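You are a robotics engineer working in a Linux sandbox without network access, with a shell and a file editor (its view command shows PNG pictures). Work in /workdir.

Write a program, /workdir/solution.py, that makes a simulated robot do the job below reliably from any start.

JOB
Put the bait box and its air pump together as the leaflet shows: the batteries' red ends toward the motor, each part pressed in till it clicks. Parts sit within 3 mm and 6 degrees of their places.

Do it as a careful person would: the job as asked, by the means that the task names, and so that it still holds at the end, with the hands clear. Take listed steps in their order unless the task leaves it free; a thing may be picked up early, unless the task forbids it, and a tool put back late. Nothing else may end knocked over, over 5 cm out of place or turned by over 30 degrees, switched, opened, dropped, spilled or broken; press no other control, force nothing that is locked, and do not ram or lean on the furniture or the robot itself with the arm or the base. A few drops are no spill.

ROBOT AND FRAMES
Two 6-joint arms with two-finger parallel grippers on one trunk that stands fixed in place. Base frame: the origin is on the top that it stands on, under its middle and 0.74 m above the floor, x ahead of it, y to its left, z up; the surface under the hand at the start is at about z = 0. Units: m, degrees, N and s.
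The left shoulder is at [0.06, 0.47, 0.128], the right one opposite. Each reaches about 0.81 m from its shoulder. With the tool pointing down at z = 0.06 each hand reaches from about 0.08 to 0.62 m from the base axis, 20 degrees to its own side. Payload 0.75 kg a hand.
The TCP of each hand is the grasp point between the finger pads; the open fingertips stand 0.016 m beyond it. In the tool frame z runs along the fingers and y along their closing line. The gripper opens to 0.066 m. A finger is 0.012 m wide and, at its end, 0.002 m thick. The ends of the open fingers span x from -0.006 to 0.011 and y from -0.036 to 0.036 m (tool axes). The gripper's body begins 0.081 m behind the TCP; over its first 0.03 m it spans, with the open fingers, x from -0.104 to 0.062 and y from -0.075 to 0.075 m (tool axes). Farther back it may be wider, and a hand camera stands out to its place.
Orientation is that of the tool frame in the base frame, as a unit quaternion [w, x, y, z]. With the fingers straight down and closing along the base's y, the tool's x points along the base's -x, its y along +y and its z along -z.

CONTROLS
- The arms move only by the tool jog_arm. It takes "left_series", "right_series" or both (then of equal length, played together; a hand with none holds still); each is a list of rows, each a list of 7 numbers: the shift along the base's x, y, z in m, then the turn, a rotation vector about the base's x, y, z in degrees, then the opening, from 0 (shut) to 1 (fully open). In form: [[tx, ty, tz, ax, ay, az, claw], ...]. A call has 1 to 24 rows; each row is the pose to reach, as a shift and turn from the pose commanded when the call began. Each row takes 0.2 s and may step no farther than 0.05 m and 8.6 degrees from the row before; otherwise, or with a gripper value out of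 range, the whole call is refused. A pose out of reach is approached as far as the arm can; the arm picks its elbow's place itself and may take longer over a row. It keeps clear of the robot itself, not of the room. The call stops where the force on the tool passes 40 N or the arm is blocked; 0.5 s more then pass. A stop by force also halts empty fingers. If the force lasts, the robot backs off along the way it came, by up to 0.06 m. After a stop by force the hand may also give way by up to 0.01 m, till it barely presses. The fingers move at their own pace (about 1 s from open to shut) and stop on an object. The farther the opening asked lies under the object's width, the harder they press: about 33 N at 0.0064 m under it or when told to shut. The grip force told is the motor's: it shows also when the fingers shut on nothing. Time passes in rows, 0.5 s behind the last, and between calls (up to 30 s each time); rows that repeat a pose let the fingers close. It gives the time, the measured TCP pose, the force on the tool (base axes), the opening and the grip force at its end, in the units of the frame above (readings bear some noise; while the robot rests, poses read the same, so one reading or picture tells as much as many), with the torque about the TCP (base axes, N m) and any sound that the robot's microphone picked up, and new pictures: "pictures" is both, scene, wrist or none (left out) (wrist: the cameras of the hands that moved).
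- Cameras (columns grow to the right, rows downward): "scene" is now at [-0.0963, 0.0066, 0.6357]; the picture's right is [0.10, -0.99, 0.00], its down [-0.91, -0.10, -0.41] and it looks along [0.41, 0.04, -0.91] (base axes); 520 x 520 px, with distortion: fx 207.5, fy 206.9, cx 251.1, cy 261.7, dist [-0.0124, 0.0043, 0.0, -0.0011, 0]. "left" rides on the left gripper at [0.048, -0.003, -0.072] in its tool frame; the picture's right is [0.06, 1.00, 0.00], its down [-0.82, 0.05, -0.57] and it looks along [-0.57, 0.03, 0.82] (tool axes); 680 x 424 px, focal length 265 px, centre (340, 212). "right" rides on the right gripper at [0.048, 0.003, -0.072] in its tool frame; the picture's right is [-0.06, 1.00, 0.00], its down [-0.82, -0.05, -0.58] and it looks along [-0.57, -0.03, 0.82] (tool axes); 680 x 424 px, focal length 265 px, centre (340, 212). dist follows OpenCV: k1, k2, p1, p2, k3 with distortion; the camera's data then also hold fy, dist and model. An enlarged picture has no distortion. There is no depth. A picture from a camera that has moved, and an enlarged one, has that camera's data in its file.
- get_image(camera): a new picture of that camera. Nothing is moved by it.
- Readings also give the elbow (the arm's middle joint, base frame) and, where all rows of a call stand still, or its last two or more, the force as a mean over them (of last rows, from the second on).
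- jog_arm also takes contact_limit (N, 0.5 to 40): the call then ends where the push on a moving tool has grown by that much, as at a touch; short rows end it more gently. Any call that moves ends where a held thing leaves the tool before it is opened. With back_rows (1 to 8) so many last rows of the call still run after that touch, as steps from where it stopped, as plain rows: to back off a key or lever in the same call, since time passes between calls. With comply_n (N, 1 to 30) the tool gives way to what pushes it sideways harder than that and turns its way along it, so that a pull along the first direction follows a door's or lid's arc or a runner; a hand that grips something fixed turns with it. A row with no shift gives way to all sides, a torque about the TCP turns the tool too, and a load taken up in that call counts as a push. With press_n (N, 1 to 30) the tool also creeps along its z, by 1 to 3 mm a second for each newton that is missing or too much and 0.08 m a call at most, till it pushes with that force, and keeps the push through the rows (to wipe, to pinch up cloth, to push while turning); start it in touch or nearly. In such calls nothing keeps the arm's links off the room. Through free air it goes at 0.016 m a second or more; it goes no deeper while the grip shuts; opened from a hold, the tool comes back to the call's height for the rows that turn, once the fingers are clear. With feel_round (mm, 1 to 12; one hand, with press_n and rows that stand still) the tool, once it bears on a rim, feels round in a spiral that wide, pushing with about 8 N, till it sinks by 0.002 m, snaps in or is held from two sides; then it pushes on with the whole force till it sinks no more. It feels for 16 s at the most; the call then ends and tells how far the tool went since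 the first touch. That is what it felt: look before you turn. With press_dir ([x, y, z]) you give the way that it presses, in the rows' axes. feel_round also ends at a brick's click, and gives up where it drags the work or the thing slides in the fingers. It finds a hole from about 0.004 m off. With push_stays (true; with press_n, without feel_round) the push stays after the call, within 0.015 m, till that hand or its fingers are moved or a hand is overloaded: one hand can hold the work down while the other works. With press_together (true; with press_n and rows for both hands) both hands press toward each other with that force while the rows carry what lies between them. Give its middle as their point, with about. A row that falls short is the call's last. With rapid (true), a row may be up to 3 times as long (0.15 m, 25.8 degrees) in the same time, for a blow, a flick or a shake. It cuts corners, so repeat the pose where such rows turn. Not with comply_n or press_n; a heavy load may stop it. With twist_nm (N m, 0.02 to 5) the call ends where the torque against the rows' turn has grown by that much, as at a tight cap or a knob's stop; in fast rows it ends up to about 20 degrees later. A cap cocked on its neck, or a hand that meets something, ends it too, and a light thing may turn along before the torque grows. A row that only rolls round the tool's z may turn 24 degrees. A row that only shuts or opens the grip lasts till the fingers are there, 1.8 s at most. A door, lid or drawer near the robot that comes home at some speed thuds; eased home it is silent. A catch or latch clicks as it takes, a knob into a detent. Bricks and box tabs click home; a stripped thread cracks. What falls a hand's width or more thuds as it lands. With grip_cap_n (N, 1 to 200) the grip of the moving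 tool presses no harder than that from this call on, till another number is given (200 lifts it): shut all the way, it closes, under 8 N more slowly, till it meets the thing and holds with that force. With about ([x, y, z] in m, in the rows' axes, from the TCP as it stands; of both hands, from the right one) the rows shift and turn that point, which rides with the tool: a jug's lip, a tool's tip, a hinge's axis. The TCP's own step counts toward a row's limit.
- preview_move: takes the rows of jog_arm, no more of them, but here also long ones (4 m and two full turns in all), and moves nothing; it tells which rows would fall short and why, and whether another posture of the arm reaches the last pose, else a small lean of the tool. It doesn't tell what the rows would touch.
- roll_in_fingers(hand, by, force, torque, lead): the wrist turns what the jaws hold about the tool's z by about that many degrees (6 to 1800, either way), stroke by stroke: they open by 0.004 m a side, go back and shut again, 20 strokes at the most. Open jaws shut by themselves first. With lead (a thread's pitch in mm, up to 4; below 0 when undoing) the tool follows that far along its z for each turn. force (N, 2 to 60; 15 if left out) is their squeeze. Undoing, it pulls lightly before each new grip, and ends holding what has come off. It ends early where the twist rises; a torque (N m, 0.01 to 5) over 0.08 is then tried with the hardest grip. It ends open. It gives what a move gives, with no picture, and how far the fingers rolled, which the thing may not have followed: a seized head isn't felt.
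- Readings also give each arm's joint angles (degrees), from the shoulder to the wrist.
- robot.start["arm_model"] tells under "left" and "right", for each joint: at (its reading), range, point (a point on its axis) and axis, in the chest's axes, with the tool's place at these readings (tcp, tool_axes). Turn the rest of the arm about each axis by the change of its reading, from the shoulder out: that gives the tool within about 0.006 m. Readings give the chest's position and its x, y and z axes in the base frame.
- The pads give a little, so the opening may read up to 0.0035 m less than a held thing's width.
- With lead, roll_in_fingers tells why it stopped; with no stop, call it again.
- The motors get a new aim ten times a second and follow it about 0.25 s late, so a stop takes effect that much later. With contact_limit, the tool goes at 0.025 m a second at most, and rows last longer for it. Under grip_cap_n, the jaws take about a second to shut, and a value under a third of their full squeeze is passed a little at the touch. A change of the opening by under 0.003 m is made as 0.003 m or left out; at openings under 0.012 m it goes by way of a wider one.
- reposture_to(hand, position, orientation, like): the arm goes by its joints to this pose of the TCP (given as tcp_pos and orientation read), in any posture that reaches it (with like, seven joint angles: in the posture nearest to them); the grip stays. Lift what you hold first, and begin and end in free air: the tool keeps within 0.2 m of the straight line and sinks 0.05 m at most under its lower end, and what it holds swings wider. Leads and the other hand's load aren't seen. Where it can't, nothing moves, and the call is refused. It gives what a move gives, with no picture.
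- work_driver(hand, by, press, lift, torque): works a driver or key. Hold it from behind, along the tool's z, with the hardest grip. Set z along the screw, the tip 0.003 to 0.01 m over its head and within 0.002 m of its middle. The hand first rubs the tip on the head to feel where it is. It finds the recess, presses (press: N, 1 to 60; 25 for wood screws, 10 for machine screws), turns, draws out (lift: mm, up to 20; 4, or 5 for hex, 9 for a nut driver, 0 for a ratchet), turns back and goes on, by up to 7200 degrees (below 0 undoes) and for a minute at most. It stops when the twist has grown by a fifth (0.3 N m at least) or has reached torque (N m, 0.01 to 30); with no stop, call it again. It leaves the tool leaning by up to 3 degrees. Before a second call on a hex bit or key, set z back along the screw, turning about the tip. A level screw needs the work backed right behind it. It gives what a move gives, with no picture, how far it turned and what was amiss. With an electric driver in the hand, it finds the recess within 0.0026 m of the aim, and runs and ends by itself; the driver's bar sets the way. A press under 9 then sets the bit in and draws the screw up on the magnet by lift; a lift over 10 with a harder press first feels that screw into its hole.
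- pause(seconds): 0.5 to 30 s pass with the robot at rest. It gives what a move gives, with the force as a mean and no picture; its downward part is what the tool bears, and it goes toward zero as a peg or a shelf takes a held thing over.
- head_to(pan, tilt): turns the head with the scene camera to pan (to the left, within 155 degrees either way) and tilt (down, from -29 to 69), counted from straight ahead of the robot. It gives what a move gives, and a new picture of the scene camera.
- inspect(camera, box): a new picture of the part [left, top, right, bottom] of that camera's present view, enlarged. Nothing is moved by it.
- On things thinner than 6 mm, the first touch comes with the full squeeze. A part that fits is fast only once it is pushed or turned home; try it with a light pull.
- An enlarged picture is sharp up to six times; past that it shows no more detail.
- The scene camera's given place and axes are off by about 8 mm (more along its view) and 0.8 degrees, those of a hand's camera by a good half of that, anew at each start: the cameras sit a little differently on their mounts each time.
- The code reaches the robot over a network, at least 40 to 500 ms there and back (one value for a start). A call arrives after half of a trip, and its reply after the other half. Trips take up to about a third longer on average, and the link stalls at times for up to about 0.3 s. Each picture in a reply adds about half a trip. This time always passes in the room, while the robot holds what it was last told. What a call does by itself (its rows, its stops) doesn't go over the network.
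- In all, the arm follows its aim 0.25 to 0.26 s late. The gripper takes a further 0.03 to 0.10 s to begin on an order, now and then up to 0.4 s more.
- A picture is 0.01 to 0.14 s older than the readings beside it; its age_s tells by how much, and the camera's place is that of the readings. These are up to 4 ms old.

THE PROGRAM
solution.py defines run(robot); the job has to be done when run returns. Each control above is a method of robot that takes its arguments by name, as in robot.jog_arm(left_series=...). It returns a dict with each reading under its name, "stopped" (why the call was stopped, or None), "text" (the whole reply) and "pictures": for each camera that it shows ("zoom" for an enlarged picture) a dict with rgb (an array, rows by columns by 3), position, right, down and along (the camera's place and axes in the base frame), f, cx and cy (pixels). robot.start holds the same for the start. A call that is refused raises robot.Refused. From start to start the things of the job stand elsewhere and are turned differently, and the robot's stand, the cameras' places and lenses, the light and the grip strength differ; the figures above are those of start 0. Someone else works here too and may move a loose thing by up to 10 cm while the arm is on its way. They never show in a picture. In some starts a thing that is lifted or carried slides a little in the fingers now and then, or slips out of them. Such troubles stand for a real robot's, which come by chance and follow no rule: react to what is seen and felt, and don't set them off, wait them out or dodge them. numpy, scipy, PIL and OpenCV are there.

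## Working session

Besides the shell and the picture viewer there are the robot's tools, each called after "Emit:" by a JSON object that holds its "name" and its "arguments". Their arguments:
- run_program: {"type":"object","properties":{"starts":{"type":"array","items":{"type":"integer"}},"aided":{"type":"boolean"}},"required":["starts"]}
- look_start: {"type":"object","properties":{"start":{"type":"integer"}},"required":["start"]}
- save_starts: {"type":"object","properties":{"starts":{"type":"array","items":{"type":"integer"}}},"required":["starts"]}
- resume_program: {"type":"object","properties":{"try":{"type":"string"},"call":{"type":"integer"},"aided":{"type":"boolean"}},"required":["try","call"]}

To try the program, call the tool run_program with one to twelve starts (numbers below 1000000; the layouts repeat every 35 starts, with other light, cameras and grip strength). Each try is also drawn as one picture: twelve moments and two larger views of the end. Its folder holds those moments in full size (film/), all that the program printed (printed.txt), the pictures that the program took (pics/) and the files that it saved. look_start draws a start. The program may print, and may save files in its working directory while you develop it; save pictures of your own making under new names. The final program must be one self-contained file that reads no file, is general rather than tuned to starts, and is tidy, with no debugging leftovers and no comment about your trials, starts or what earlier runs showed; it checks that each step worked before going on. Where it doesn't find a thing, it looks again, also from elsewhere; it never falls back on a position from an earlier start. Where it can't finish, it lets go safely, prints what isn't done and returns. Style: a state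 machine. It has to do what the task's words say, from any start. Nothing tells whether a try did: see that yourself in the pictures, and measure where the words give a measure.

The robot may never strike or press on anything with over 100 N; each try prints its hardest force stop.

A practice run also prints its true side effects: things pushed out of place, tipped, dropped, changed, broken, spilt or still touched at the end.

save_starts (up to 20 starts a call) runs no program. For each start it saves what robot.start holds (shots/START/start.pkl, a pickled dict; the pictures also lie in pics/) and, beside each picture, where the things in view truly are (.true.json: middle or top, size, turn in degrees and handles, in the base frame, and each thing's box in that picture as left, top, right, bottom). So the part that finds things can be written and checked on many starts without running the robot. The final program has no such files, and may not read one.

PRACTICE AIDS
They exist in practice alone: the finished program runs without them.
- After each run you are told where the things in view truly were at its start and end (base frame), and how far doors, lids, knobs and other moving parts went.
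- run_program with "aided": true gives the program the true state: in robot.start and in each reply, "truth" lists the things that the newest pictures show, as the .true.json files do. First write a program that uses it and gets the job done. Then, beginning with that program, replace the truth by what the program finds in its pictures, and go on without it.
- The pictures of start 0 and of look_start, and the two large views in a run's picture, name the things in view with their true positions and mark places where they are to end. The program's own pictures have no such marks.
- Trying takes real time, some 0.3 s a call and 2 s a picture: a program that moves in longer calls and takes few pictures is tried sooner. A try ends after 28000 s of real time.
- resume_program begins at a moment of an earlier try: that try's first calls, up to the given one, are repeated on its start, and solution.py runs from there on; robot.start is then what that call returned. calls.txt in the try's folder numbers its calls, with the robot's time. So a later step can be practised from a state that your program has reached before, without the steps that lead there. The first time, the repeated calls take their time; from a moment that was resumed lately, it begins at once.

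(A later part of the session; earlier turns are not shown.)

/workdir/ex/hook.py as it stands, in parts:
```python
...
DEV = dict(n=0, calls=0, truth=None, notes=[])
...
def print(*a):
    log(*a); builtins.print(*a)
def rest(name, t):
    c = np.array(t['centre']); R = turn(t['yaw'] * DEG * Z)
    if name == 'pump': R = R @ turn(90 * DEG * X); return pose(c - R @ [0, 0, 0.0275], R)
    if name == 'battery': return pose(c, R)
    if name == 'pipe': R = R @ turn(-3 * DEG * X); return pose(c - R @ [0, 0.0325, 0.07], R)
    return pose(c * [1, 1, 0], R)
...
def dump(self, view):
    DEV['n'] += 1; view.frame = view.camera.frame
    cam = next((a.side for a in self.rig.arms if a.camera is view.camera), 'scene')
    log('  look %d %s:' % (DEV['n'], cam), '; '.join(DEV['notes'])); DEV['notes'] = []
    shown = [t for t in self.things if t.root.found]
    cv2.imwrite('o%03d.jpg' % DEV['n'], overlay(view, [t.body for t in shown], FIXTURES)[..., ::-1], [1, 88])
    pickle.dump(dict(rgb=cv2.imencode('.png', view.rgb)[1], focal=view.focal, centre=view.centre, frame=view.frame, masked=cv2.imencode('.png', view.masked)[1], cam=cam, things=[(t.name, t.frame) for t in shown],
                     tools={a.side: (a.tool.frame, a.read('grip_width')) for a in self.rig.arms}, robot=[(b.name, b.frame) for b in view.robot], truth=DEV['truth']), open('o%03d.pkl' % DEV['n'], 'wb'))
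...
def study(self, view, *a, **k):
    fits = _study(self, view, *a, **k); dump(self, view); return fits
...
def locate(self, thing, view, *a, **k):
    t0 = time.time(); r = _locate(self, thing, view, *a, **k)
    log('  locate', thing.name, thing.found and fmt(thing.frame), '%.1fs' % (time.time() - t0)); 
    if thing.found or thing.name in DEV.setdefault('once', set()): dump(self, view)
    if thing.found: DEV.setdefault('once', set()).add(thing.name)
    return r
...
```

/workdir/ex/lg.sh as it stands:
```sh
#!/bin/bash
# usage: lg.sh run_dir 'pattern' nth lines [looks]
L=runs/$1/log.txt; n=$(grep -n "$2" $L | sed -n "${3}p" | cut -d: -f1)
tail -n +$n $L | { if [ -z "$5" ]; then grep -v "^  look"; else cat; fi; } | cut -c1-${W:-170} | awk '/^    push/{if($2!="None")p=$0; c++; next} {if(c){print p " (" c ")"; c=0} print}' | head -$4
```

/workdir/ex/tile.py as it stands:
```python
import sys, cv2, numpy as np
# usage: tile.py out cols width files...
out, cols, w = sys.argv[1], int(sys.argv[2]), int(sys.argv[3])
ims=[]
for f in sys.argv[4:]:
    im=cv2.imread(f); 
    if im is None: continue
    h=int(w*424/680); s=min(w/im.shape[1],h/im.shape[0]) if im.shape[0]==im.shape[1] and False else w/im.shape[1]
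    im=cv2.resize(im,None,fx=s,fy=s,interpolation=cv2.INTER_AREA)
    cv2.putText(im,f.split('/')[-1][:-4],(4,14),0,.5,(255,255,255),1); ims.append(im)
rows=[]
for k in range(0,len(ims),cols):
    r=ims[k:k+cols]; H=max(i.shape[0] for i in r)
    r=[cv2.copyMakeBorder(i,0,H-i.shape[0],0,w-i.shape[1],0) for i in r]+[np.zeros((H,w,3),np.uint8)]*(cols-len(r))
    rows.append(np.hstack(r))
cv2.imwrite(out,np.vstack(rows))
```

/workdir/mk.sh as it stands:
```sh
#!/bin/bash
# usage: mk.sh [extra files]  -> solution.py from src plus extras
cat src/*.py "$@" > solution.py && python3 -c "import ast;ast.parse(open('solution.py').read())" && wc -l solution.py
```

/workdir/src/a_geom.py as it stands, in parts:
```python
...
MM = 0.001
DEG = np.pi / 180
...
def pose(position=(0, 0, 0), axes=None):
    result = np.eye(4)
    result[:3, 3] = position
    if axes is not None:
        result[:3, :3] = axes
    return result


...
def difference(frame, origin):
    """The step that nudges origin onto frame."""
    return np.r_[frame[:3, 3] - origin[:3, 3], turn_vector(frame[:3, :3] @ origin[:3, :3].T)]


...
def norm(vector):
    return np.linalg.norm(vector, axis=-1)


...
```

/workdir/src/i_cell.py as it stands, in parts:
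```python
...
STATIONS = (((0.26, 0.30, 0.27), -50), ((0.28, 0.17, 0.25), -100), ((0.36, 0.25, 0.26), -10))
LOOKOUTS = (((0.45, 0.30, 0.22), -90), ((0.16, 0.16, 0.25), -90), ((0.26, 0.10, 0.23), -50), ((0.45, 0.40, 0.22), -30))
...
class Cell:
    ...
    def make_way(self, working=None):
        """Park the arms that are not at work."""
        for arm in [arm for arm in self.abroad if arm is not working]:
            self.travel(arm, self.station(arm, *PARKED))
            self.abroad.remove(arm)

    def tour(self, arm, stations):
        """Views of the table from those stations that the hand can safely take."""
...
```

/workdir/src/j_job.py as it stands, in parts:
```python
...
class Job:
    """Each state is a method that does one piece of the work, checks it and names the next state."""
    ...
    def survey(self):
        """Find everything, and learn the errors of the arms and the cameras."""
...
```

```bash
cd /workdir && diff -r src src_bak_026 && echo same && ls runs | tail -13 && cat src/a_geom.py src/c_parts.py src/h_find.py
```

```text
same
025_start94
026_start108
026_start115
026_start116
026_start117
026_start118
026_start119
026_start120
026_start121
026_start122
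026_start123
026_start124
026_start125
"""Assemble the aerated bait box in the leaflet's order: lid, pump, batteries, cover, air pipe, hatch plug.

The parts are found by fitting their outlines to the pictures. One filter keeps their poses together with the errors of
the arms and the cameras, so that every picture corrects all of them. The class Job at the end is the state machine.
"""
import itertools
from collections import Counter
from contextlib import suppress
from dataclasses import dataclass, field, replace
from enum import Enum

import cv2
import numpy as np
from scipy.linalg import block_diag
from scipy.spatial.transform import Rotation

MM = 0.001
DEG = np.pi / 180
X, Y, Z = np.eye(3)


# ---------------------------------------------------------------- rigid motions

def turn(vector):
    """Rotation matrix of a rotation vector in radians."""
    return cv2.Rodrigues(np.asarray(vector, float))[0]


def turn_vector(matrix):
    return Rotation.from_matrix(matrix).as_rotvec()


def pose(position=(0, 0, 0), axes=None):
    result = np.eye(4)
    result[:3, 3] = position
    if axes is not None:
        result[:3, :3] = axes
    return result


def inverse(frame):
    return pose(-frame[:3, :3].T @ frame[:3, 3], frame[:3, :3].T)


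def carry(frame, points):
    """The points as a frame carries them, or as each of many frames does."""
    moved = np.asarray(points, float) @ np.swapaxes(frame[..., :3, :3], -1, -2)
    return moved + (frame[:3, 3] if frame.ndim == 2 else frame[..., None, :3, 3])


def shifted(frame, shift):
    return pose(frame[:3, 3] + shift, frame[:3, :3])


def nudged(frame, step):
    """The frame shifted by step[:3] and turned about its own origin by step[3:]."""
    return pose(frame[:3, 3] + step[:3], turn(step[3:]) @ frame[:3, :3])


def difference(frame, origin):
    """The step that nudges origin onto frame."""
    return np.r_[frame[:3, 3] - origin[:3, 3], turn_vector(frame[:3, :3] @ origin[:3, :3].T)]


def line(first, last, shift, angle):
    """Frames from after the first up to the last, no farther apart than a shift and an angle."""
    step = difference(last, first)
    count = int(max(norm(step[:3]) / shift, norm(step[3:]) / angle)) + 1
    return [nudged(first, step * (k + 1) / count) for k in range(count)]


def turned(frames, yaws=range(0, 360, 15)):
    """Each of the frames turned about the vertical by each of the angles, in degrees."""
    return [pose(axes=turn(yaw * DEG * Z)) @ frame for frame in frames for yaw in yaws]


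def norm(vector):
    return np.linalg.norm(vector, axis=-1)


def unit(vector):
    return vector / np.maximum(norm(vector), 1e-12)[..., None]


def spread(shift, rotation):
    """Covariance of a pose from its standard deviations along and about the axes."""
    return np.diag(np.r_[np.broadcast_to(shift, 3), np.broadcast_to(rotation, 3)] ** 2.0)


# ---------------------------------------------------------------- the parts, in mm

def cradle(x, wings):
    """A black end wall of a battery bay with its low side walls."""
    return [block(DARK, (x - 1.5, x + 1.5), (-16, 16), (10, 30)),
            *(block(DARK, np.add(wings, x), (side * 13.6, side * 16), (10, 24)) for side in (1, -1))]


SHAPES = {
    'box': [block(PALE, (-100, 100), (-70, 70), (0, 84), corner=14, bevel=4),
            *(block(OTHER, (-66, 66), (68 * side, 70.2 * side), (0, 60), traced=False) for side in (1, -1))],
    'lid': [block(GREEN, (-101, 101), (-71, 71), (7, 14), corner=13,
                  holes=(post(GREEN, -52, -26, (6.99, 14.01), 45), post(GREEN, 61, -28, (6.99, 14.01), 23))),
            block(GREEN, (4, 16), (-40, 2), (11, 38), bevel=3),
            block(GREEN, (-85.5, 85.5), (14.5, 61.5), (14, 18.5), traced=False,
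                  holes=(block(GREEN, (-83.3, 83.3), (16.7, 59.3), (13.99, 18.51)),))],
    'pump': [block(YELLOW, (-82, 82), (-20, 20), (0, 10), bevel=2),
             block(YELLOW, (40, 82), (-20, 20), (10, 44), bevel=4),
             post(OTHER, 61, 0, (44, 55), 6, traced=False),
             *cradle(-77, (0, 9.5)), *cradle(-22, (-9.5, 9.5)), *cradle(33, (-9.5, 0))],
    'battery': [roller(OTHER, (-25, -23.4), 25), roller(BLUE, (-23.4, 10.6), 26), roller(RED, (10.6, 21.7), 26),
                roller(OTHER, (21.7, 23), 25), roller(OTHER, (23, 25), 7, traced=False)],
    'cover': [block(DARK, (-60, 60), (-20, 20), (0, 33.5), bevel=0.8)],
    'plug': [post(RED, 0, 0, (0, 8), 42, bevel=0.6), post(RED, 0, 0, (8, 11), 54, bevel=0.6),
             post(RED, 0, 0, (11, 29), 21.5, bevel=0.6)],
    'pipe': [block(PALE, (-7, 7), (-7, 73), (126, 140), bevel=3), post(PALE, 0, 66, (112, 126), 14),
             post(PALE, 0, 0, (29, 126), 6), post(OTHER, 0, 0, (24, 29), 9, traced=False),
             post(BLUE, 0, 0, (0, 24), 16)],
    'stand': [block(WOOD, (-120, 20), (-45, 45), (0, 8)), block(WOOD, (-20, 20), (-20, 20), (0, 50)),
              *(Solid(WOOD, (x, y, 11), (8, 7, 6)) for x in (-105, -65) for y in (-37.5, -10.5, 10.5, 37.5))],
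    'leaflet': [Solid(PALE, (0, 70, 133), (420, 4, 302), axes=turn(-28 * DEG * X))],
}

HAND = [block(ROBOT, (-22, 26), (-75, 75), (-112, -76)), block(ROBOT, (-104, -22), (-22, 22), (-135, -81)),
        block(ROBOT, (26, 62), (-10, 10), (-92, -62)), block(ROBOT, (-32, 32), (-32, 32), (-215, -112))]
POLE = [post(ROBOT, 0, 0, (0, 50), 100), Solid(ROBOT, (-85, 0, 210), (64, 64, 440), axes=turn(-22 * DEG * Y))]
MOUNT = [post(ROBOT, 45, 0, (0, 12), 240), post(ROBOT, 60, 0, (12, 170), 200)]
FIXTURES = [Body('pole', POLE), Body('mount', MOUNT, pose(0.47 * Y)), Body('mount', MOUNT, pose(-0.47 * Y))]


class Finger:
    """The outline that one fingertip shows to its own hand's camera."""
    traced, holes, colour = True, (), DARK
    CORNERS = np.array([[-17.8, 4.5, -30], [-1.4, 0, 16], [8.4, 0, 16], [8.4, 1.9, 16], [14.7, 14.5, -14]]) * MM
    HULLS = (np.array([[-1.4, 0, 16], [8.4, 0, 16], [-1.4, 2, 16], [8.4, 2, 16], [-26, 6, -52], [-26, 26, -52],
                       [21, 5, -40], [21, 25, -40]]) * MM,
             np.array([[x, y, z] for x, z in ((20, -37), (27, -47), (30, -54), (27, -61), (10, -60))
                       for y in (5, 26.5)]) * MM)

    def __init__(self, side, opening):
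        self.corners, *self.hulls = [(points + opening / 2 * Y) * (1, side, 1)
                                     for points in (self.CORNERS, *self.HULLS)]

    def outline(self, eye, step, hollow=False):
        points, normals = [], []
        for first, last in (self.corners[:2], self.corners[1:3], self.corners[3:]):
            share = np.linspace(0.08, 0.92, int(norm(last - first) / step))[:, None]
            points.append(first + share * (last - first))
            normal = unit(np.cross(last - first, points[-1] - eye))
            normals.append(normal * np.sign(normal @ (first - self.corners.mean(0)))[:, None])
        return np.vstack(points), np.vstack(normals)

    def hit(self, eye, rays):
        return np.full(len(rays), np.inf)

    def shell(self):
        tip, root = self.hulls[0][:4], self.hulls[0][[4, 6, 5, 7]]
        return np.vstack([tip + share * (root - tip) for share in np.linspace(0, 1.2, 10)])



# ---------------------------------------------------------------- finding things by colour and shape

LEVELS = {PALE: (0.6, 1.2, 1.8), DARK: (1.2,)}
ROUGHLY = spread((6 * MM, 6 * MM, 8 * MM), (1 * DEG, 1 * DEG, 8 * DEG))


def bulk(body):
    return max(body.solids, key=lambda solid: solid.half.prod())


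class Search:
    """Looks for a group of bodies in a view by sliding drawings of it over the patches of its main colour.

    The bodies are given in the frame of the first; the rests are the poses it may have, but for its place on the table.
    """

    def __init__(self, view, bodies, rests, others):
        self.view, self.bodies, self.rests, self.others = view, bodies, rests, others
        self.main = bulk(bodies[0])
        self.height = carry(rests[0], self.main.frame[:3, 3])[2]
        self.stride = int(np.clip(np.median(self.main.half) * view.focal / max(view.eye[2], 0.15) / 14, 2, 6))
        self.pixels = view.grid(self.stride)
        self.logs = view.logs[self.pixels[..., 1], self.pixels[..., 0]]
        self.free = self.unexplained()

    def unexplained(self):
        """Where in the picture no known thing could hide the bodies or be taken for them."""
        view, key = self.view, self.main.colour
        rays = view.rays(self.pixels)
        depth, colour = cast([*self.others, *view.robot], view.eye, rays)
        above = view.eye[2] + np.minimum(depth, 9) * rays[..., 2] > self.height + self.main.half.min()
        taken = np.isin(colour, [key, ROBOT] if key in VIVID else [PALE, DARK, ROBOT]) | (above & (colour != NOTHING))
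        taken = cv2.dilate(np.uint8(taken), None, iterations=1 if key in VIVID else 12 // self.stride)
        return view.over_table(self.pixels, self.height * (key in VIVID)) & (taken == 0)

    def maps(self, level):
        """For each telling colour of the bodies: 1 where it shows, -1 where it doesn't, 0 where that is unknown."""
        levels = {solid.colour: 0 for body in self.bodies for solid in body.solids if solid.colour in VIVID}
        levels[self.main.colour] = level
        return {colour: np.float32(np.sign(tint(self.logs, colour) - least) * self.free)
                for colour, least in levels.items()}

    def patches(self, shown):
        """The middles and the bounds of the largest patches."""
        closed = cv2.morphologyEx(np.uint8(shown > 0), cv2.MORPH_CLOSE, None)
        stats, middles = (table[1:] for table in cv2.connectedComponentsWithStats(closed)[2:])
        depths = self.view.project(self.view.at_height(middles * self.stride, self.height))[1]
        areas = stats[:, 4] * (self.stride * depths / self.view.focal) ** 2
        return [(middles[k] * self.stride, (stats[k, :2], stats[k, :2] + stats[k, 2:4])) for k in np.argsort(-areas)[:4]
                if areas[k] > 0.8 * np.sort(self.main.half)[1:].prod() and stats[k, 4] > 20]

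    def slide(self, frame, pixel, maps, bounds):
        """Draw the bodies at a pixel and slide the drawing over a patch; gives the best score and its pixel."""
        bodies = [body.at(self.placed(frame, pixel) @ body.frame) for body in self.bodies]
        outline = self.view.project(np.vstack([body.corners() for body in bodies]))[0] / self.stride
        first, last = np.floor(outline.min(0)).astype(int) - 4, np.ceil(outline.max(0)).astype(int) + 5
        if (last - first).max() > 250:
            return -1, pixel
        drawn = cast(bodies, self.view.eye, self.view.rays(self.view.grid(self.stride, first, last)))[1]
        ring = cv2.dilate(np.uint8(drawn == self.main.colour), None, iterations=3) & (drawn == NOTHING)
        corner, end = bounds[0] - (last - first), bounds[1] + (last - first)

        def overlap(image, drawing):
            part = cv2.warpAffine(np.float32(image), np.c_[np.eye(2), -corner], tuple(map(int, end - corner)))
            return cv2.matchTemplate(part, np.float32(drawing), cv2.TM_CCORR)

        def mean(total, drawing):
            return total / np.maximum(overlap(self.free, drawing), drawing.sum() / 2 + 1)

        within = sum(overlap(shown, drawn == colour) for colour, shown in maps.items())
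        scores = (mean(within, np.isin(drawn, list(maps))) - mean(overlap(maps[self.main.colour], ring), ring)) / 2
        _, score, _, place = cv2.minMaxLoc(scores)
        return score, pixel + (corner + place - first) * self.stride

    def placed(self, frame, pixel):
        centre = carry(frame, self.main.frame[:3, 3])
        return shifted(frame, self.view.at_height(pixel, centre[2]) - centre)

    def sightings(self):
        """The likeliest poses with their scores, best first."""
        result = []
        for maps in map(self.maps, LEVELS.get(self.main.colour, (0,))):
            for middle, bounds in self.patches(maps[self.main.colour]):
                trials = [(0, middle, rest) for rest in self.rests]
                for count in (12, 6, 4):
                    trials = [(*self.slide(rest, pixel, maps, bounds), rest) for _, pixel, rest in trials]
                    trials = sorted(trials, key=lambda trial: -trial[0])[:count]
                result += [(score, self.placed(rest, pixel)) for score, pixel, rest in trials]
        return sorted(result, key=lambda sighting: -sighting[0])[:16]

    def best(self, share=0.7):
        """The resting pose whose outline fits best, or None if too small a share of it fits."""
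        best, merit, ranked = None, 0, self.sightings()
        least = 0.08 if self.main.colour in VIVID else 0.18
        for score, frame in ranked:
            if score > max(0.65 * share, ranked[0][0] - 0.15):
                first, *riders = [body.at(frame @ body.frame) for body in self.bodies]
                result = fit([first], frame, np.linalg.inv(ROUGHLY), [self.view], self.others + riders)
                if result.share > share and result.length > least and result.share + score > merit:
                    pixel = self.view.project(carry(result.frame, self.main.frame[:3, 3]))[0]
                    best = self.placed(pose(axes=turn(difference(result.frame, frame)[5] * Z)) @ frame, pixel)
                    merit = result.share + score
        return best


def likeliest(score, frames, shift, rotation):
    """The frame that scores best, found by scattering ever finer trials round the best ones so far."""
    random = np.random.default_rng(0)
    for width in (1, 0.7, 0.5, 0.35, 0.25, 0.1):
        frames = np.repeat(frames[np.argsort(-score(frames))[:40]], 50, axis=0)
        frames[1:, :3, 3] += width * shift * random.normal(size=(1999, 3))
        turns = Rotation.from_rotvec(width * rotation * random.normal(size=(1999, 3)))
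        frames[1:, :3, :3] = turns.as_matrix() @ frames[1:, :3, :3]
    return frames[score(frames).argmax()]


def probe(view, image, points, beyond=0.0):
    """The values of an image of the view's size where these points lie."""
    pixels = view.project(points)[0]
    columns, rows = np.moveaxis(np.clip(np.rint(pixels), 0, view.size - 1).astype(int), -1, 0)
    return np.where(view.shows(pixels), image[rows, columns], beyond)


def find_leaflet(view):
    """The leaflet is where a line along its lower rim is pale, and a line just outside it is wood."""
    board = SHAPES['leaflet'][0]
    rim = [(x, -1) for x in np.linspace(-1, 1, 21)] + [(x, z) for x in (-1, 1) for z in np.linspace(-0.9, -0.4, 6)]
    inner, outer = (carry(board.frame, [(x, -1, z) for x, z in rim] * (board.half + margin * (1 - Y)))
                    for margin in (-5 * MM, 7 * MM))
    pale, wood = (cv2.GaussianBlur(soft(2 * tint(view.logs, colour)), (0, 0), 1) for colour in (PALE, WOOD))

    def score(frames):
        return (probe(view, pale - wood, carry(frames, inner)) + probe(view, wood, carry(frames, outer))).mean(-1)

    grid = itertools.product(np.arange(0.35, 0.7, 0.008), np.arange(-0.2, 0.2, 0.015), range(-114, -65, 3))
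    frames = np.array([pose((x, y, 0), turn(yaw * DEG * Z)) for x, y, yaw in grid])
    return likeliest(score, frames, 8 * MM * (1 - Z), 2 * DEG * Z)


def blue_rays(view):
    """For each of the largest blue patches: the points along its ray where the pipe's stone might be."""
    blue = (tint(view.logs, BLUE) > 0) & view.over_table(view.grid(1))
    stats, middles = (table[1:] for table in cv2.connectedComponentsWithStats(np.uint8(blue))[2:])
    heights = np.arange(0.005, 0.17, 0.002)[:, None]
    return [view.at_height(middles[k], heights) for k in np.argsort(-stats[:, 4])[:3] if stats[k, 4] > 60]


def near_pale(view, depth, others):
    """An image that is one on pale pixels and fades beside them; one half where other things could be the cause."""
    colours = cast([*others, *view.robot], view.eye, view.rays(view.grid(4)))[1]
    unknown = cv2.dilate(np.uint8(np.isin(colours, [PALE, DARK, WOOD, ROBOT])), None, iterations=2)
    unknown = (cv2.resize(unknown, view.rgb.shape[1::-1]) > 0) | ~view.over_table(view.grid(1))
    gaps = cv2.distanceTransform(np.uint8((tint(view.logs, PALE) < 0.3) | unknown), cv2.DIST_L2, 3)
    return np.where(unknown, 0.5, np.exp(-gaps * depth / view.focal / 0.012))


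def find_fallen_pipe(views, ray, others):
    """The pipe in any attitude: its stone is where the ray looks blue in the second view, the rest on pale pixels."""
    blue = probe(views[1], cv2.GaussianBlur(soft(2 * tint(views[1].logs, BLUE)), (0, 0), 4), ray)
    if blue.max() < 0.3:
        return None
    stone = ray[blue.argmax()]
    images = [near_pale(view, view.project(stone)[1], others) for view in views]
    spine = np.array([*((0, 0, z) for z in range(25, 120, 15)), *((0, y, 121) for y in range(0, 70, 8)), (0, 66, 105)])

    def score(frames):
        points = carry(frames, spine * MM)
        seen = sum(probe(view, image, points, 0.5) for view, image in zip(views, images))
        return (seen + 100 * np.minimum(points[..., 2], 0)).mean(-1) - (norm(frames[:, :3, 3] - stone) / 0.03) ** 2

    frames = np.array([pose(stone, axes) for axes in Rotation.random(20000, 0).as_matrix()])
    middle = likeliest(score, frames, 3 * MM, 6 * DEG) @ pose((0, 0.02, 0.088))
    mount = pose((0, -0.02, -0.1))
    prior = np.linalg.inv(spread(4 * MM, 5 * DEG))
    result = fit([Body('pipe', SHAPES['pipe'], middle @ mount)], middle, prior, views, others)
    return result.frame @ mount if result.share > 0.72 and result.length > 0.3 else None
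```

```bash
cd /workdir && sed -n '1,45p' runs/026_start115/log.txt | cut -c1-230; echo ....; W=200 ex/lg.sh 026_start122 '== TAKE battery' 2 40 1
```

```text
== SURVEY   call 0 t 0 
  look 1 scene: 
  look 2 scene: 
  look 3 scene: 
  locate box [179   1   0]/[  0   0 -86] 2.7s
  look 4 scene: box 0.99/664 d6.4,0.6 x0
  locate lid [398 108   0]/[ 0  0 78] 1.5s
  look 5 scene: lid 0.98/888 d3.7,0.4 x1
  locate pump [ 103 -207   20]/[83 42 42] 14.2s
  look 6 scene: pump 0.97/694 d1.7,0.3 x0
  locate pump [ 103 -207   20]/[83 42 42] 22.3s
  look 7 scene: 
  locate cover [516 269   0]/[ 0  0 -5] 1.4s
  look 8 scene: cove 1.00/384 d1.3,0.1 x0
  locate plug False 0.3s
  locate battery [ 406 -240   13]/[  0   0 159] 2.1s
  look 9 scene: batt 0.87/164 d1.7,0.3 x0
  locate battery False 0.8s
  look 10 scene: 
  locate pipe False 0.7s
  locate plug [404 407   0]/[0 0 0] 0.8s
  look 11 scene: plug 1.00/244 d1.1,0.0 x0
  locate battery False 0.4s
  look 12 scene: 
  locate pipe False 0.6s
  locate battery [ 375 -322   13]/[  0   0 -97] 1.7s
  look 13 scene: batt 0.78/156 d1.2,0.1 x0
  locate pipe False 0.4s
  look 14 left: fing 1.00/180 d9.5,0.3 x7; AGAIN; lid 0.97/876 d0.4,0.2 x0; NO-cove 0.03/4 d8.2,0.3 x31; plug 1.00/176 d6.4,0.4 x8; batt 0.83/152 d2.0,0.1 x3; batt 0.60/60 d1.2,0.6 x2; box 0.70/148 d4.2,0.5 x7
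  locate pipe False 4.1s
  look 15 left: NO-pipe 0.76/228 d1.6,1.2 x0; fing 0.98/173 d0.2,0.1 x0; box 0.92/444 d1.8,0.2 x0; lid 1.00/740 d1.3,0.4 x4; pump 0.91/384 d1.6,0.2 x1; batt 0.64/72 d1.1,0.1 x1; batt 0.63/108 d0.7,0.2 x1
  locate pipe False 0.4s
  look 16 left: fing 1.00/167 d0.1,0.0 x0; lid 0.98/776 d3.4,0.3 x2; cove 1.00/384 d0.5,0.1 x0; plug 1.00/176 d1.2,0.1 x0
  locate pipe False 0.2s
  look 17 right: fing 1.00/180 d1.1,0.3 x0; AGAIN; lid 0.94/628 d0.6,0.1 x0; pump 0.89/468 d2.2,0.3 x0; cove 1.00/312 d0.6,0.1 x0; plug 0.92/96 d0.3,0.1 x0; batt 0.94/184 d0.4,0.3 x0; batt 0.95/228 d0.8,0.5 x1; box 0.94/192 d1.1,0
  locate pipe False 0.1s
  look 18 right: fing 0.99/179 d0.0,0.1 x0; box 0.98/460 d1.6,0.4 x0; lid 0.97/452 d1.4,0.1 x1; pump 0.86/488 d0.7,0.1 x1; cove 1.00/112 d0.2,0.0 x0; plug 0.97/236 d0.5,0.1 x0
  locate pipe False 0.1s
  look 19 right: fing 0.97/165 d0.1,0.0 x0; lid 0.97/444 d1.4,0.2 x0; batt 0.92/176 d0.6,0.1 x0; batt 0.80/164 d0.5,0.1 x0
  locate pipe False 0.3s
  TRUTH bait box [175  -2  43] y-86 t0; bait box lid [396 105  19] y78 t0; air pump [ 123 -225   20] y54 t90; battery [ 374 -325   13] y-98 t0; battery [ 404 -242   13] y159 t0; battery cover [513 267  17] y175 t0; air pipe [ 468 
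== SEARCH   call 27 t 43 
  locate pipe False 0.1s
  look 20 scene: box 0.99/660 d1.6,0.1 x2; lid 0.97/880 d0.4,0.2 x3; pump 1.00/452 d1.0,0.1 x0; cove 1.00/384 d0.1,0.1 x0; batt 0.89/168 d0.5,0.0 x0
  look 21 scene: box 1.00/220 d0.3,0.1 x1; lid 0.98/404 d1.4,0.0 x0; cove 1.00/384 d0.2,0.0 x0; plug 0.97/236 d0.5,0.0 x0
....
== TAKE battery right call 311 t 466 
  hold 1 from [ 322 -372   13]/[ 0  0 47] to [ 420 -110   13]/[   0    0 -150] table
  look 100 right: batt 0.97/203 d1.3,0.1 x1; pipe 1.00/77 d0.5,0.1 x0
  look 101 scene: batt 0.89/181 d1.2,0.0 x0; pipe 0.95/339 d4.1,0.1 x1
  look 102 right: batt 0.97/197 d0.2,0.0 x0
  look 103 scene: batt 0.91/143 d0.4,0.0 x0; pipe 0.95/339 d4.0,0.1 x1
  settle 1 [ 1.2 -0.  17.9 -0.3 -0.5  0.2] -> [ 0.1 -0.6 -0.4  0.3 -0.3 -0. ]
  settle 3 [ 0.1 -0.6 19.6  0.3 -0.3 -0. ] -> [-0.4 -0.2 -0.9 -0.3  0.1 -0. ]
  look 104 right: batt 0.99/130 d2.0,1.0 x0
  look 105 scene: batt 1.00/44 d2.5,0.9 x2; pipe 0.96/345 d4.2,0.0 x1
== CARRY battery right call 328 t 494 
== SET_DOWN battery right call 331 t 505 
  look 106 right: cove 1.00/64 d0.5,0.1 x0; batt 0.96/126 d1.1,0.8 x0
  look 107 scene: pump 1.00/52 d0.4,0.0 x0; batt 0.91/79 d1.3,0.3 x2
  settle 6 [ 2.  -2.7 45.2 -0.9  1.6 -0.6] -> [-0.6  0.7  0.7 -0.1 -0.2  0.1]
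    push 6 [ 0.4 -0.7 -0.5  0.2 -0.2  0. ] [-1.7, -1.6, 8.5] 0.0248 (9)
  look 108 right: cove 1.00/68 d0.9,0.1 x0; batt 0.93/189 d5.4,0.4 x5
  look 109 scene: lid 1.00/95 d0.5,0.0 x0; pump 0.95/183 d0.2,0.0 x0; batt 0.97/116 d0.9,0.1 x0; batt 0.99/198 d1.2,0.0 x0
  TRUTH bait box [179 -11  43] y93 t0; bait box lid [179 -11  97] y-87 t0; air pump [217  -9 120] y-87 t0; battery [218 -14 115] y-87 t3; battery [ 421 -114   13] y-150 t23; battery cover [379  93  17
== CHOOSE battery right call 353 t 530 
== TAKE battery right call 353 t 530 
  hold 3 from [ 422 -114   13]/[   0    0 -150] to [215  41 115]/[  0   0 -87] seat
  look 110 right: cove 1.00/92 d0.7,0.1 x0; batt 0.94/182 d0.1,0.1 x0
  look 111 scene: lid 1.00/89 d0.4,0.0 x0; pump 0.96/175 d0.3,0.0 x0; batt 0.95/105 d0.9,0.1 x0; batt 0.98/152 d1.1,0.1 x0
  look 112 right: cove 1.00/44 d0.2,0.0 x0; batt 0.92/177 d0.1,0.1 x0
  look 113 scene: lid 1.00/89 d0.4,0.0 x0; pump 0.96/181 d0.3,0.0 x0; batt 0.95/105 d1.0,0.0 x0; batt 1.00/68 d0.4,0.0 x0
  settle 1 [-3.8 -1.6 15.8  0.1 -0.1  0.2] -> [-0.5  0.3 -0.4  0.1  0.1  0. ]
  settle 2 [-4.9 -2.3 18.9  0.1  0.1  0. ] -> [ 0.6 -0.4 -0.7 -0.1 -0.  -0.2]
  look 114 right: cove 1.00/64 d1.2,0.1 x1; batt 0.91/109 d1.7,0.6 x0
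  look 115 scene: pump 1.00/80 d0.0,0.0 x0
== CARRY battery right call 368 t 548 
  look 116 right: lid 0.98/343 d0.5,0.3 x1; pump 0.90/217 d0.6,0.1 x1; cove 0.98/376 d0.9,0.1 x0; batt 0.94/37 d0.2,0.1 x0; batt 0.89/141 d0.3,0.3 x0
  look 117 scene: box 1.00/180 d2.4,0.0 x0; lid 1.00/766 d0.7,0.0 x0; pump 0.93/576 d1.3,0.1 x0; cove 0.90/57 d0.6,0.0 x0; batt 0.89/177 d1.5,0.0 x0
  misfit [-3.4  2.9 65.6] [-0.   0.   0.3] in hand [-0.  -0.   0.5  0.1 -0.1 -0.1] w 0.0248
== INSERT battery right call 372 t 554 
  settle 5 [ 2.3  3.5 33.6 -0.   1.1  0.3] -> [-0.1 -0.9 -1.1 -0.2 -0.1  0. ]
  look 118 right: lid 1.00/335 d0.5,0.2 x2; pump 0.90/194 d0.4,0.1 x0; cove 0.98/376 d0.8,0.1 x0; batt 0.97/64 d0.2,0.0 x0; batt 0.86/147 d0.1,0.0 x0
  look 119 scene: box 1.00/180 d2.4,0.0 x0; lid 1.00/731 d0.7,0.0 x0; pump 0.91/425 d1.1,0.0 x0; cove 0.88/44 d1.1,0.0 x0; batt 0.80/105 d1.0,0.1 x0
  misfit [ 1.2  0.2 30.8] [ 0.  -0.2  0.1] in hand [ 0.  -0.   0.5  0.1 -0.1 -0.2] w 0.0248
  settle 3 [ 0.  -1.2  6.8 -0.2 -0.1  0.1] -> [-0.4  0.1  0.1 -0.1  0.2  0.3]
```

```bash
cd /workdir && sed -n '45,80p' runs/026_start115/log.txt | cut -c1-230; R=runs/026_start115; python3 ex/tile.py v/a.png 3 600 $R/o020.jpg $R/o022.jpg $R/o015.jpg $R/o017.jpg $R/o018.jpg $R/o019.jpg; grep -n "== SEARCH" runs/02[3-6]*/log.txt | grep "SEARCH   call"
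```

```text
  look 21 scene: box 1.00/220 d0.3,0.1 x1; lid 0.98/404 d1.4,0.0 x0; cove 1.00/384 d0.2,0.0 x0; plug 0.97/236 d0.5,0.0 x0
  look 22 scene: box 0.96/264 d1.7,0.1 x1; pump 0.99/720 d0.3,0.0 x0; batt 0.85/160 d0.7,0.0 x0; batt 0.82/164 d1.0,0.0 x0
  locate pipe False 0.2s
  locate pipe False 0.1s
  locate pipe False 0.1s
  look 23 left: lid 0.96/872 d4.7,0.1 x5; plug 1.00/176 d1.2,0.1 x2; batt 0.74/136 d1.0,0.1 x1; batt 0.64/112 d0.4,0.1 x0
  locate pipe False 3.6s
  look 24 left: NO-pipe 0.76/232 d2.8,1.5 x0; box 0.92/448 d4.3,0.3 x5; lid 0.99/736 d1.9,0.4 x12; pump 0.87/364 d2.1,0.3 x6; batt 0.68/84 d1.6,0.2 x4; batt 0.67/112 d0.2,0.0 x0
  locate pipe False 0.8s
  look 25 left: lid 0.97/776 d1.5,0.2 x0; cove 1.00/384 d0.5,0.0 x0; plug 1.00/176 d0.5,0.1 x0
  locate pipe False 0.2s
  look 26 left: box 0.68/100 d6.3,0.6 x4; lid 0.97/880 d3.8,0.1 x14; cove 1.00/384 d1.6,0.0 x4; NO-batt 0.35/68 d2.0,0.2 x4; NO-batt 0.48/76 d0.5,0.1 x0
  locate pipe False 1.9s
  look 27 left: box 0.65/524 d3.7,0.4 x4; lid 0.98/720 d1.9,0.3 x5; pump 0.86/396 d2.6,0.3 x8; batt 0.72/132 d0.5,0.1 x0
  locate pipe False 0.1s
  look 28 left: NO-box 0.57/276 d4.5,0.4 x13; lid 0.98/772 d1.8,0.2 x3; pump 0.97/112 d0.6,0.1 x0; cove 1.00/384 d0.5,0.1 x0; batt 0.67/120 d0.9,0.1 x1; batt 0.78/144 d0.3,0.2 x0
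  locate pipe [ 436 -180    8]/[ -3   1 -80] 1.5s
  look 29 left: pipe 0.81/284 d2.6,1.4 x0
  TRUTH bait box [175  -2  43] y-86 t0; bait box lid [396 105  19] y78 t0; air pump [ 123 -225   20] y54 t90; battery [ 374 -325   13] y-98 t0; battery [ 404 -242   13] y159 t0; battery cover [513 267  17] y175 t0; air pipe [ 468 
== CHOOSE   call 50 t 73 
  look 30 scene: box 0.95/648 d3.2,0.0 x2; lid 0.95/181 d1.0,0.1 x0
== TAKE lid left call 51 t 73 
  hold 0 from [397 103   0]/[ 0  0 78] to [176  -3  78]/[  0   0 -86] seat
  look 31 scene: box 1.00/188 d0.2,0.1 x1; lid 0.97/823 d1.3,0.1 x0; cove 1.00/165 d0.2,0.0 x0
  look 32 left: lid 0.97/489 d1.5,0.1 x1; cove 1.00/184 d0.4,0.1 x0
  look 33 scene: box 1.00/188 d0.2,0.1 x0; lid 0.95/750 d1.0,0.1 x0; cove 1.00/129 d0.2,0.0 x0
  look 34 left: lid 0.99/423 d0.8,0.1 x1; cove 1.00/164 d0.5,0.0 x0
  settle 4 [-2.3 -1.9 17.5  0.2 -0.2  0.2] -> [ 1.  -0.2  1.1 -0.   0.1  0.2]
  settle 3 [ 1.  -0.2 21.1 -0.   0.1  0.2] -> [ 0.7 -0.5 -1.4 -0.5  0.2  0.2]
  look 35 scene: box 1.00/165 d0.6,0.1 x1; lid 0.98/754 d1.5,0.4 x0; cove 1.00/149 d0.3,0.0 x0
  look 36 left: lid 1.00/312 d0.5,0.2 x0; cove 1.00/208 d0.8,0.1 x0
== CARRY lid left call 70 t 94 
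  look 37 scene: box 0.92/242 d2.4,0.1 x0; lid 0.99/452 d1.0,0.4 x0; pump 1.00/95 d0.2,0.0 x0
  look 38 left: lid 0.98/304 d0.9,0.2 x1; pump 0.87/276 d1.1,0.3 x2; box 0.94/60 d0.6,0.0 x0
  misfit [ 1.3  4.9 67.5] [-2.6  3.4 -0.2] in hand [-0.9 -1.3 -1.8  0.6  0.4  0.1] w 0.0133
== INSERT lid left call 75 t 102 
runs/024_start92/log.txt:38:== SEARCH   call 26 t 51 
runs/026_start115/log.txt:42:== SEARCH   call 27 t 43 
```

View /workdir/v/a.png

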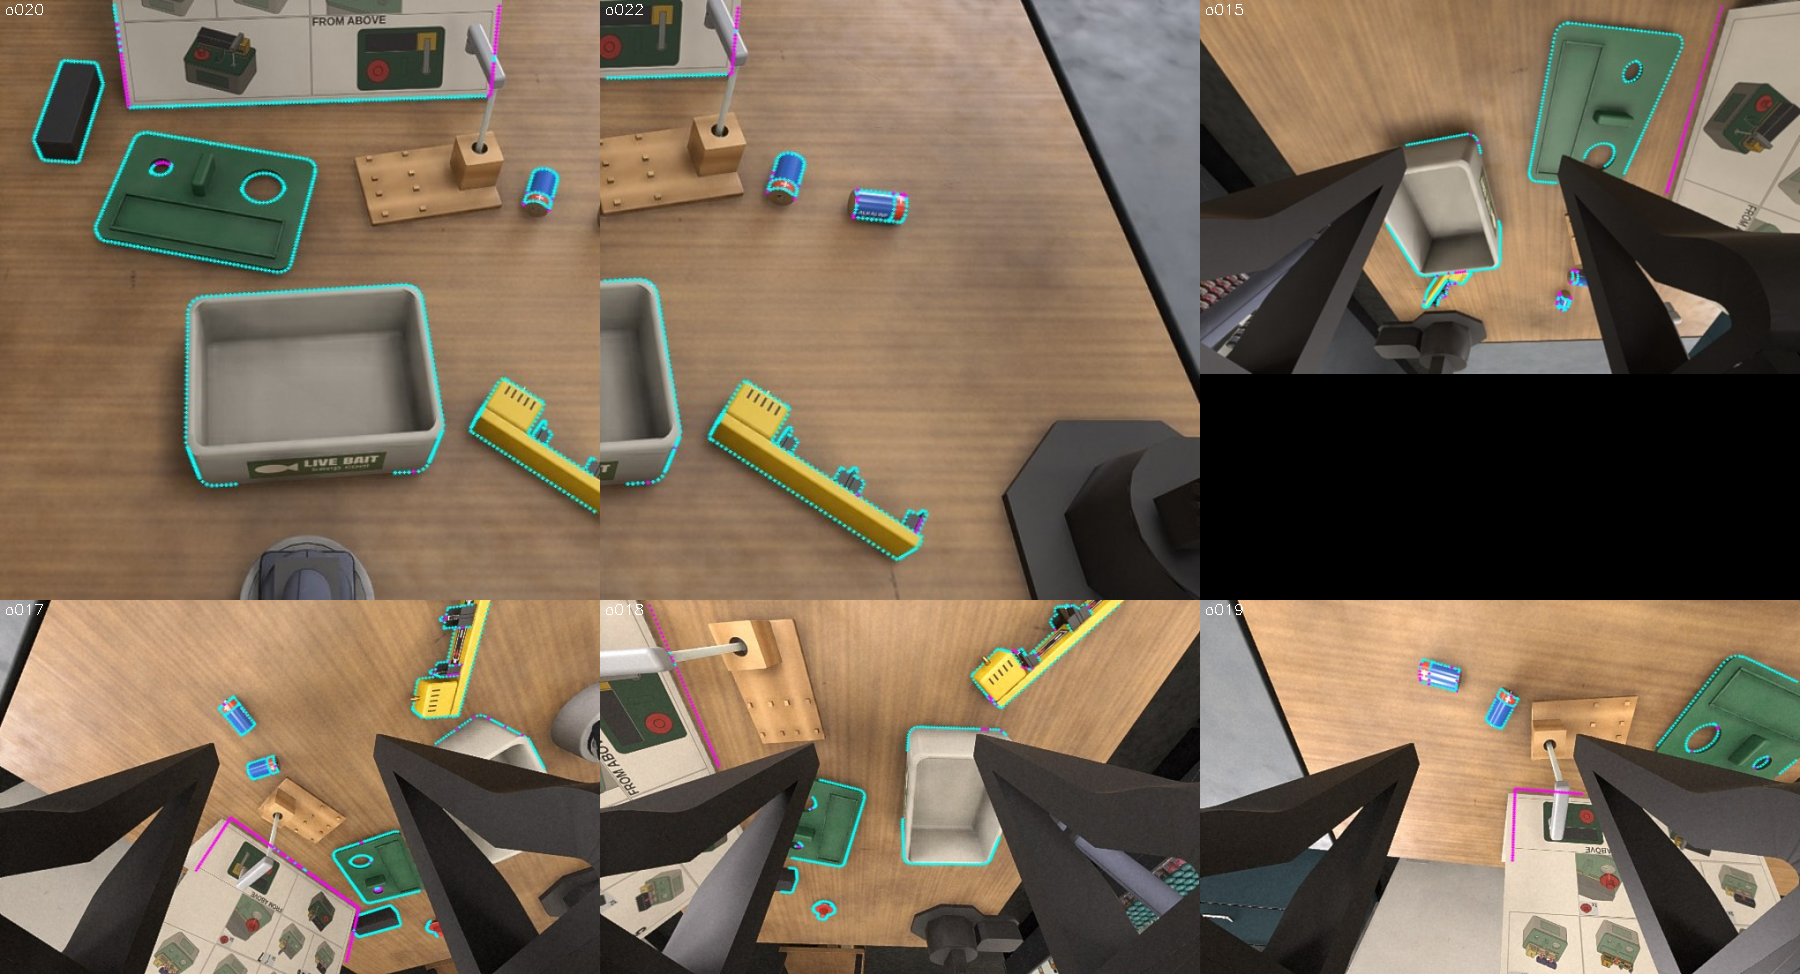

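```bash
cd /workdir && cat > ex/lookouts.py <<'E'


def run(robot):
    job = Job(robot); cell = job.cell
    job.survey()
    truth = next(t for t in DEV['truth'] if t['name'] == 'air pipe') if any(t['name'] == 'air pipe' for t in DEV['truth']) else None
    true = rest('pipe', truth) if truth else pose()
    out = ['survey:%s' % cell.pipe.found]
    def attempt(tag, view):
        cell.pipe.found = False
        cell.study(view); cell.locate(cell.pipe, view)
        d = difference(cell.pipe.frame, true)
        out.append('%s:%s' % (tag, '%s(%.0fmm %.0fdeg)' % (DEV['fit'][:8], norm(d[:3]) / MM, norm(d[3:]) / DEG) if cell.pipe.found else '-'))
        dump(cell, view); cell.pipe.found = False
    for arm in job.rig.arms:
        for k, st in enumerate(STATIONS + LOOKOUTS):
            cell.pipe.found = False
            for view in cell.tour(arm, [st]):
                attempt('%s%d' % (arm.side[0], k), view)
    cell.make_way()
    print(' '.join(out))
E
./mk.sh ex/hook.py ex/lookouts.py; grep -h "air pipe middle" -o /dev/null; for d in runs/02[3-6]_start*; do echo -n "$d: "; grep -m1 "locate pipe \[" $d/log.txt | tr '\n' ' '; grep -n -m1 "locate pipe \[" $d/log.txt | cut -d: -f1 | tr '\n' ' '; grep -A1 -m1 "locate pipe \[" $d/log.txt | tail -1 | cut -c1-60; done
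```

```text
2273 solution.py
runs/023_start70:   locate pipe [ 433 -294    8]/[ -2   2 -92] 16.7s 31   look 16 scene: pipe 0.97/344 d2.3,0.2 x0
runs/023_start71:   locate pipe [ 278 -314    7]/[ -2   0 -74] 11.0s 24   look 12 scene: pipe 0.99/360 d6.5,1.4 x0
runs/023_start72:   locate pipe [ 321 -239    8]/[ -2   2 -93] 9.2s 25   look 14 scene: pipe 0.94/324 d3.7,0.5 x0
runs/023_start73:   locate pipe [ 335 -235    8]/[ -2   1 -72] 14.2s 20   look 11 scene: pipe 0.96/356 d3.0,0.9 x0
runs/023_start74:   locate pipe [ 409 -311    8]/[ -2   2 -93] 9.4s 27   look 14 scene: pipe 0.89/316 d3.0,0.8 x0
runs/023_start75:   locate pipe [ 388 -307    7]/[  -2    1 -106] 7.5s 23   look 12 scene: pipe 1.00/360 d6.1,1.4 x0
runs/023_start76:   locate pipe [ 437 -273    8]/[ -2   1 -68] 1.5s 22   look 12 scene: pipe 0.95/332 d2.6,0.9 x0
runs/023_start77:   locate pipe [ 380 -260    8]/[ -2   0 -62] 5.4s 21   look 12 scene: pipe 1.00/344 d5.0,1.2 x0
runs/023_start78:   locate pipe [ 424 -358    8]/[ -2   1 -96] 9.8s 25   look 12 scene: pipe 1.00/356 d3.7,0.9 x0
runs/023_start79:   locate pipe [ 371 -282    8]/[  -2    3 -108] 12.1s 27   look 14 scene: pipe 0.91/328 d4.0,0.3 x0
runs/023_start80:   locate pipe [ 451 -175    8]/[ -3   1 -78] 1.2s 30   look 15 left: pipe 0.95/288 d2.2,3.3 x0
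runs/023_start81:   locate pipe [ 346 -281    8]/[  -2    2 -113] 18.0s 26   look 12 scene: pipe 0.97/352 d5.2,0.8 x0
runs/024_start82:   locate pipe [ 418 -305    8]/[ -3   1 -71] 8.1s 25   look 13 scene: pipe 0.95/352 d5.0,1.1 x0
runs/024_start83:   locate pipe [ 427 -232    8]/[ -2   1 -80] 10.0s 21   look 12 scene: pipe 0.99/356 d2.0,0.9 x0
runs/024_start84:   locate pipe [ 289 -197    8]/[ -2   1 -64] 5.6s 19   look 10 scene: pipe 0.95/352 d4.5,0.8 x0
runs/024_start85:   locate pipe [ 321 -252    8]/[ -2   1 -76] 8.1s 22   look 12 scene: pipe 0.98/324 d4.0,0.9 x0
runs/024_start86:   locate pipe [ 352 -377    7]/[  -2    0 -107] 18.0s 25   look 13 scene: pipe 0.98/352 d6.2,2.2 x1
runs/024_start87:   locate pipe [ 275 -281    7]/[   0    3 -104] 17.5s 37   look 19 right: pipe 0.96/320 d7.0,1.8 x2
runs/024_start88:   locate pipe [ 414 -271    8]/[  -2    2 -104] 33.3s 25   look 14 scene: pipe 0.99/357 d8.0,0.4 x1
runs/024_start89:   locate pipe [ 379 -247    8]/[ -3   0 -63] 8.0s 22   look 12 scene: pipe 0.98/360 d5.0,1.2 x0
runs/024_start90:   locate pipe [ 337 -246    7]/[  -1    2 -116] 23.1s 20   look 11 scene: pipe 0.91/343 d6.5,1.1 x0
runs/024_start91:   locate pipe [ 456 -244    9]/[ -2   2 -61] 5.3s 28   look 12 scene: pipe 0.96/220 d0.7,2.1 x0
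runs/024_start92:   locate pipe [ 446 -321    8]/[-3 -1 66] 7.4s 39   look 18 right: pipe 0.67/140 d2.2,1.4 x0
runs/024_start93:   locate pipe [ 388 -403    8]/[ -2   1 -84] 6.1s 23   look 12 scene: pipe 0.96/356 d3.9,0.9 x0
runs/025_start105:   locate pipe [ 434 -290    7]/[ -2   1 -91] 18.5s 25   look 14 scene: pipe 1.00/340 d8.9,1.1 x1
runs/025_start106:   locate pipe [ 291 -314    8]/[ -2   0 -74] 13.8s 24   look 12 scene: pipe 0.98/360 d4.5,1.5 x0
runs/025_start107:   locate pipe [ 341 -232    9]/[ -2   2 -92] 7.4s 25   look 14 scene: pipe 0.95/344 d1.6,0.2 x0
runs/025_start108:   locate pipe [ 338 -244    7]/[ -2   0 -71] 16.8s 20   look 11 scene: pipe 0.96/356 d4.4,2.0 x0
runs/025_start109:   locate pipe [ 412 -290    8]/[ -2   1 -92] 8.7s 27   look 14 scene: pipe 0.99/352 d4.7,1.2 x0
runs/025_start110:   locate pipe [ 385 -303    7]/[  -2    1 -106] 6.1s 23   look 12 scene: pipe 0.98/352 d8.4,1.7 x1
runs/025_start111:   locate pipe [ 443 -273    8]/[ -2   1 -68] 9.5s 19   look 10 scene: pipe 0.99/364 d3.7,1.2 x0
runs/025_start112:   locate pipe [ 382 -263    8]/[ -3   1 -62] 6.2s 21   look 12 scene: pipe 1.00/344 d3.7,0.7 x0
runs/025_start113:   locate pipe [ 403 -358    8]/[ -2   2 -96] 9.8s 25   look 12 scene: pipe 0.99/352 d4.0,0.6 x0
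runs/025_start114:   locate pipe [ 386 -276    8]/[  -2    2 -107] 8.0s 27   look 14 scene: pipe 0.99/356 d4.7,0.7 x0
runs/025_start92:   locate pipe [ 374 -293    8]/[  -2    3 -115] 21.9s 24   look 12 scene: pipe 1.00/368 d4.0,0.2 x0
runs/025_start94:   locate pipe [ 335 -220    8]/[ -2   2 -91] 7.5s 20   look 11 scene: pipe 0.98/352 d4.5,0.5 x0
runs/026_start108:   locate pipe [ 338 -244    7]/[ -2   0 -71] 5.5s 20   look 11 scene: pipe 0.96/356 d4.3,1.9 x0
runs/026_start115:   locate pipe [ 436 -180    8]/[ -3   1 -80] 1.5s 61   look 29 left: pipe 0.81/284 d2.6,1.4 x0
runs/026_start116:   locate pipe [ 357 -289    8]/[  -2    2 -112] 10.7s 24   look 11 scene: pipe 0.99/360 d5.0,0.6 x0
runs/026_start117:   locate pipe [ 425 -310    8]/[ -2   0 -71] 5.3s 25   look 13 scene: pipe 0.98/356 d3.6,1.7 x0
runs/026_start118:   locate pipe [ 413 -211    8]/[ -2   2 -80] 9.3s 21   look 12 scene: pipe 0.98/352 d3.8,0.5 x0
runs/026_start119:   locate pipe [ 294 -189    8]/[ -3   1 -63] 10.3s 19   look 10 scene: pipe 0.98/364 d3.5,0.8 x0
runs/026_start120:   locate pipe [ 317 -254    8]/[ -2   1 -75] 9.6s 22   look 12 scene: pipe 0.95/304 d5.0,0.6 x0
runs/026_start121:   locate pipe [ 349 -369    8]/[  -2    1 -107] 7.1s 31   look 16 scene: pipe 0.99/356 d5.4,1.2 x0
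runs/026_start122:   locate pipe [ 272 -268    8]/[  -2    2 -103] 9.6s 29   look 15 scene: pipe 0.97/352 d5.8,0.4 x0
runs/026_start123:   locate pipe [ 421 -280    8]/[  -2    2 -104] 4.4s 27   look 14 scene: pipe 0.99/360 d4.2,0.5 x0
runs/026_start124:   locate pipe [ 383 -235    8]/[ -2   1 -62] 7.2s 22   look 12 scene: pipe 0.98/360 d3.6,1.0 x0
runs/026_start125:   locate pipe [ 339 -252    7]/[  -1    2 -117] 32.7s 20   look 11 scene: pipe 0.95/355 d5.1,1.3 x0
```

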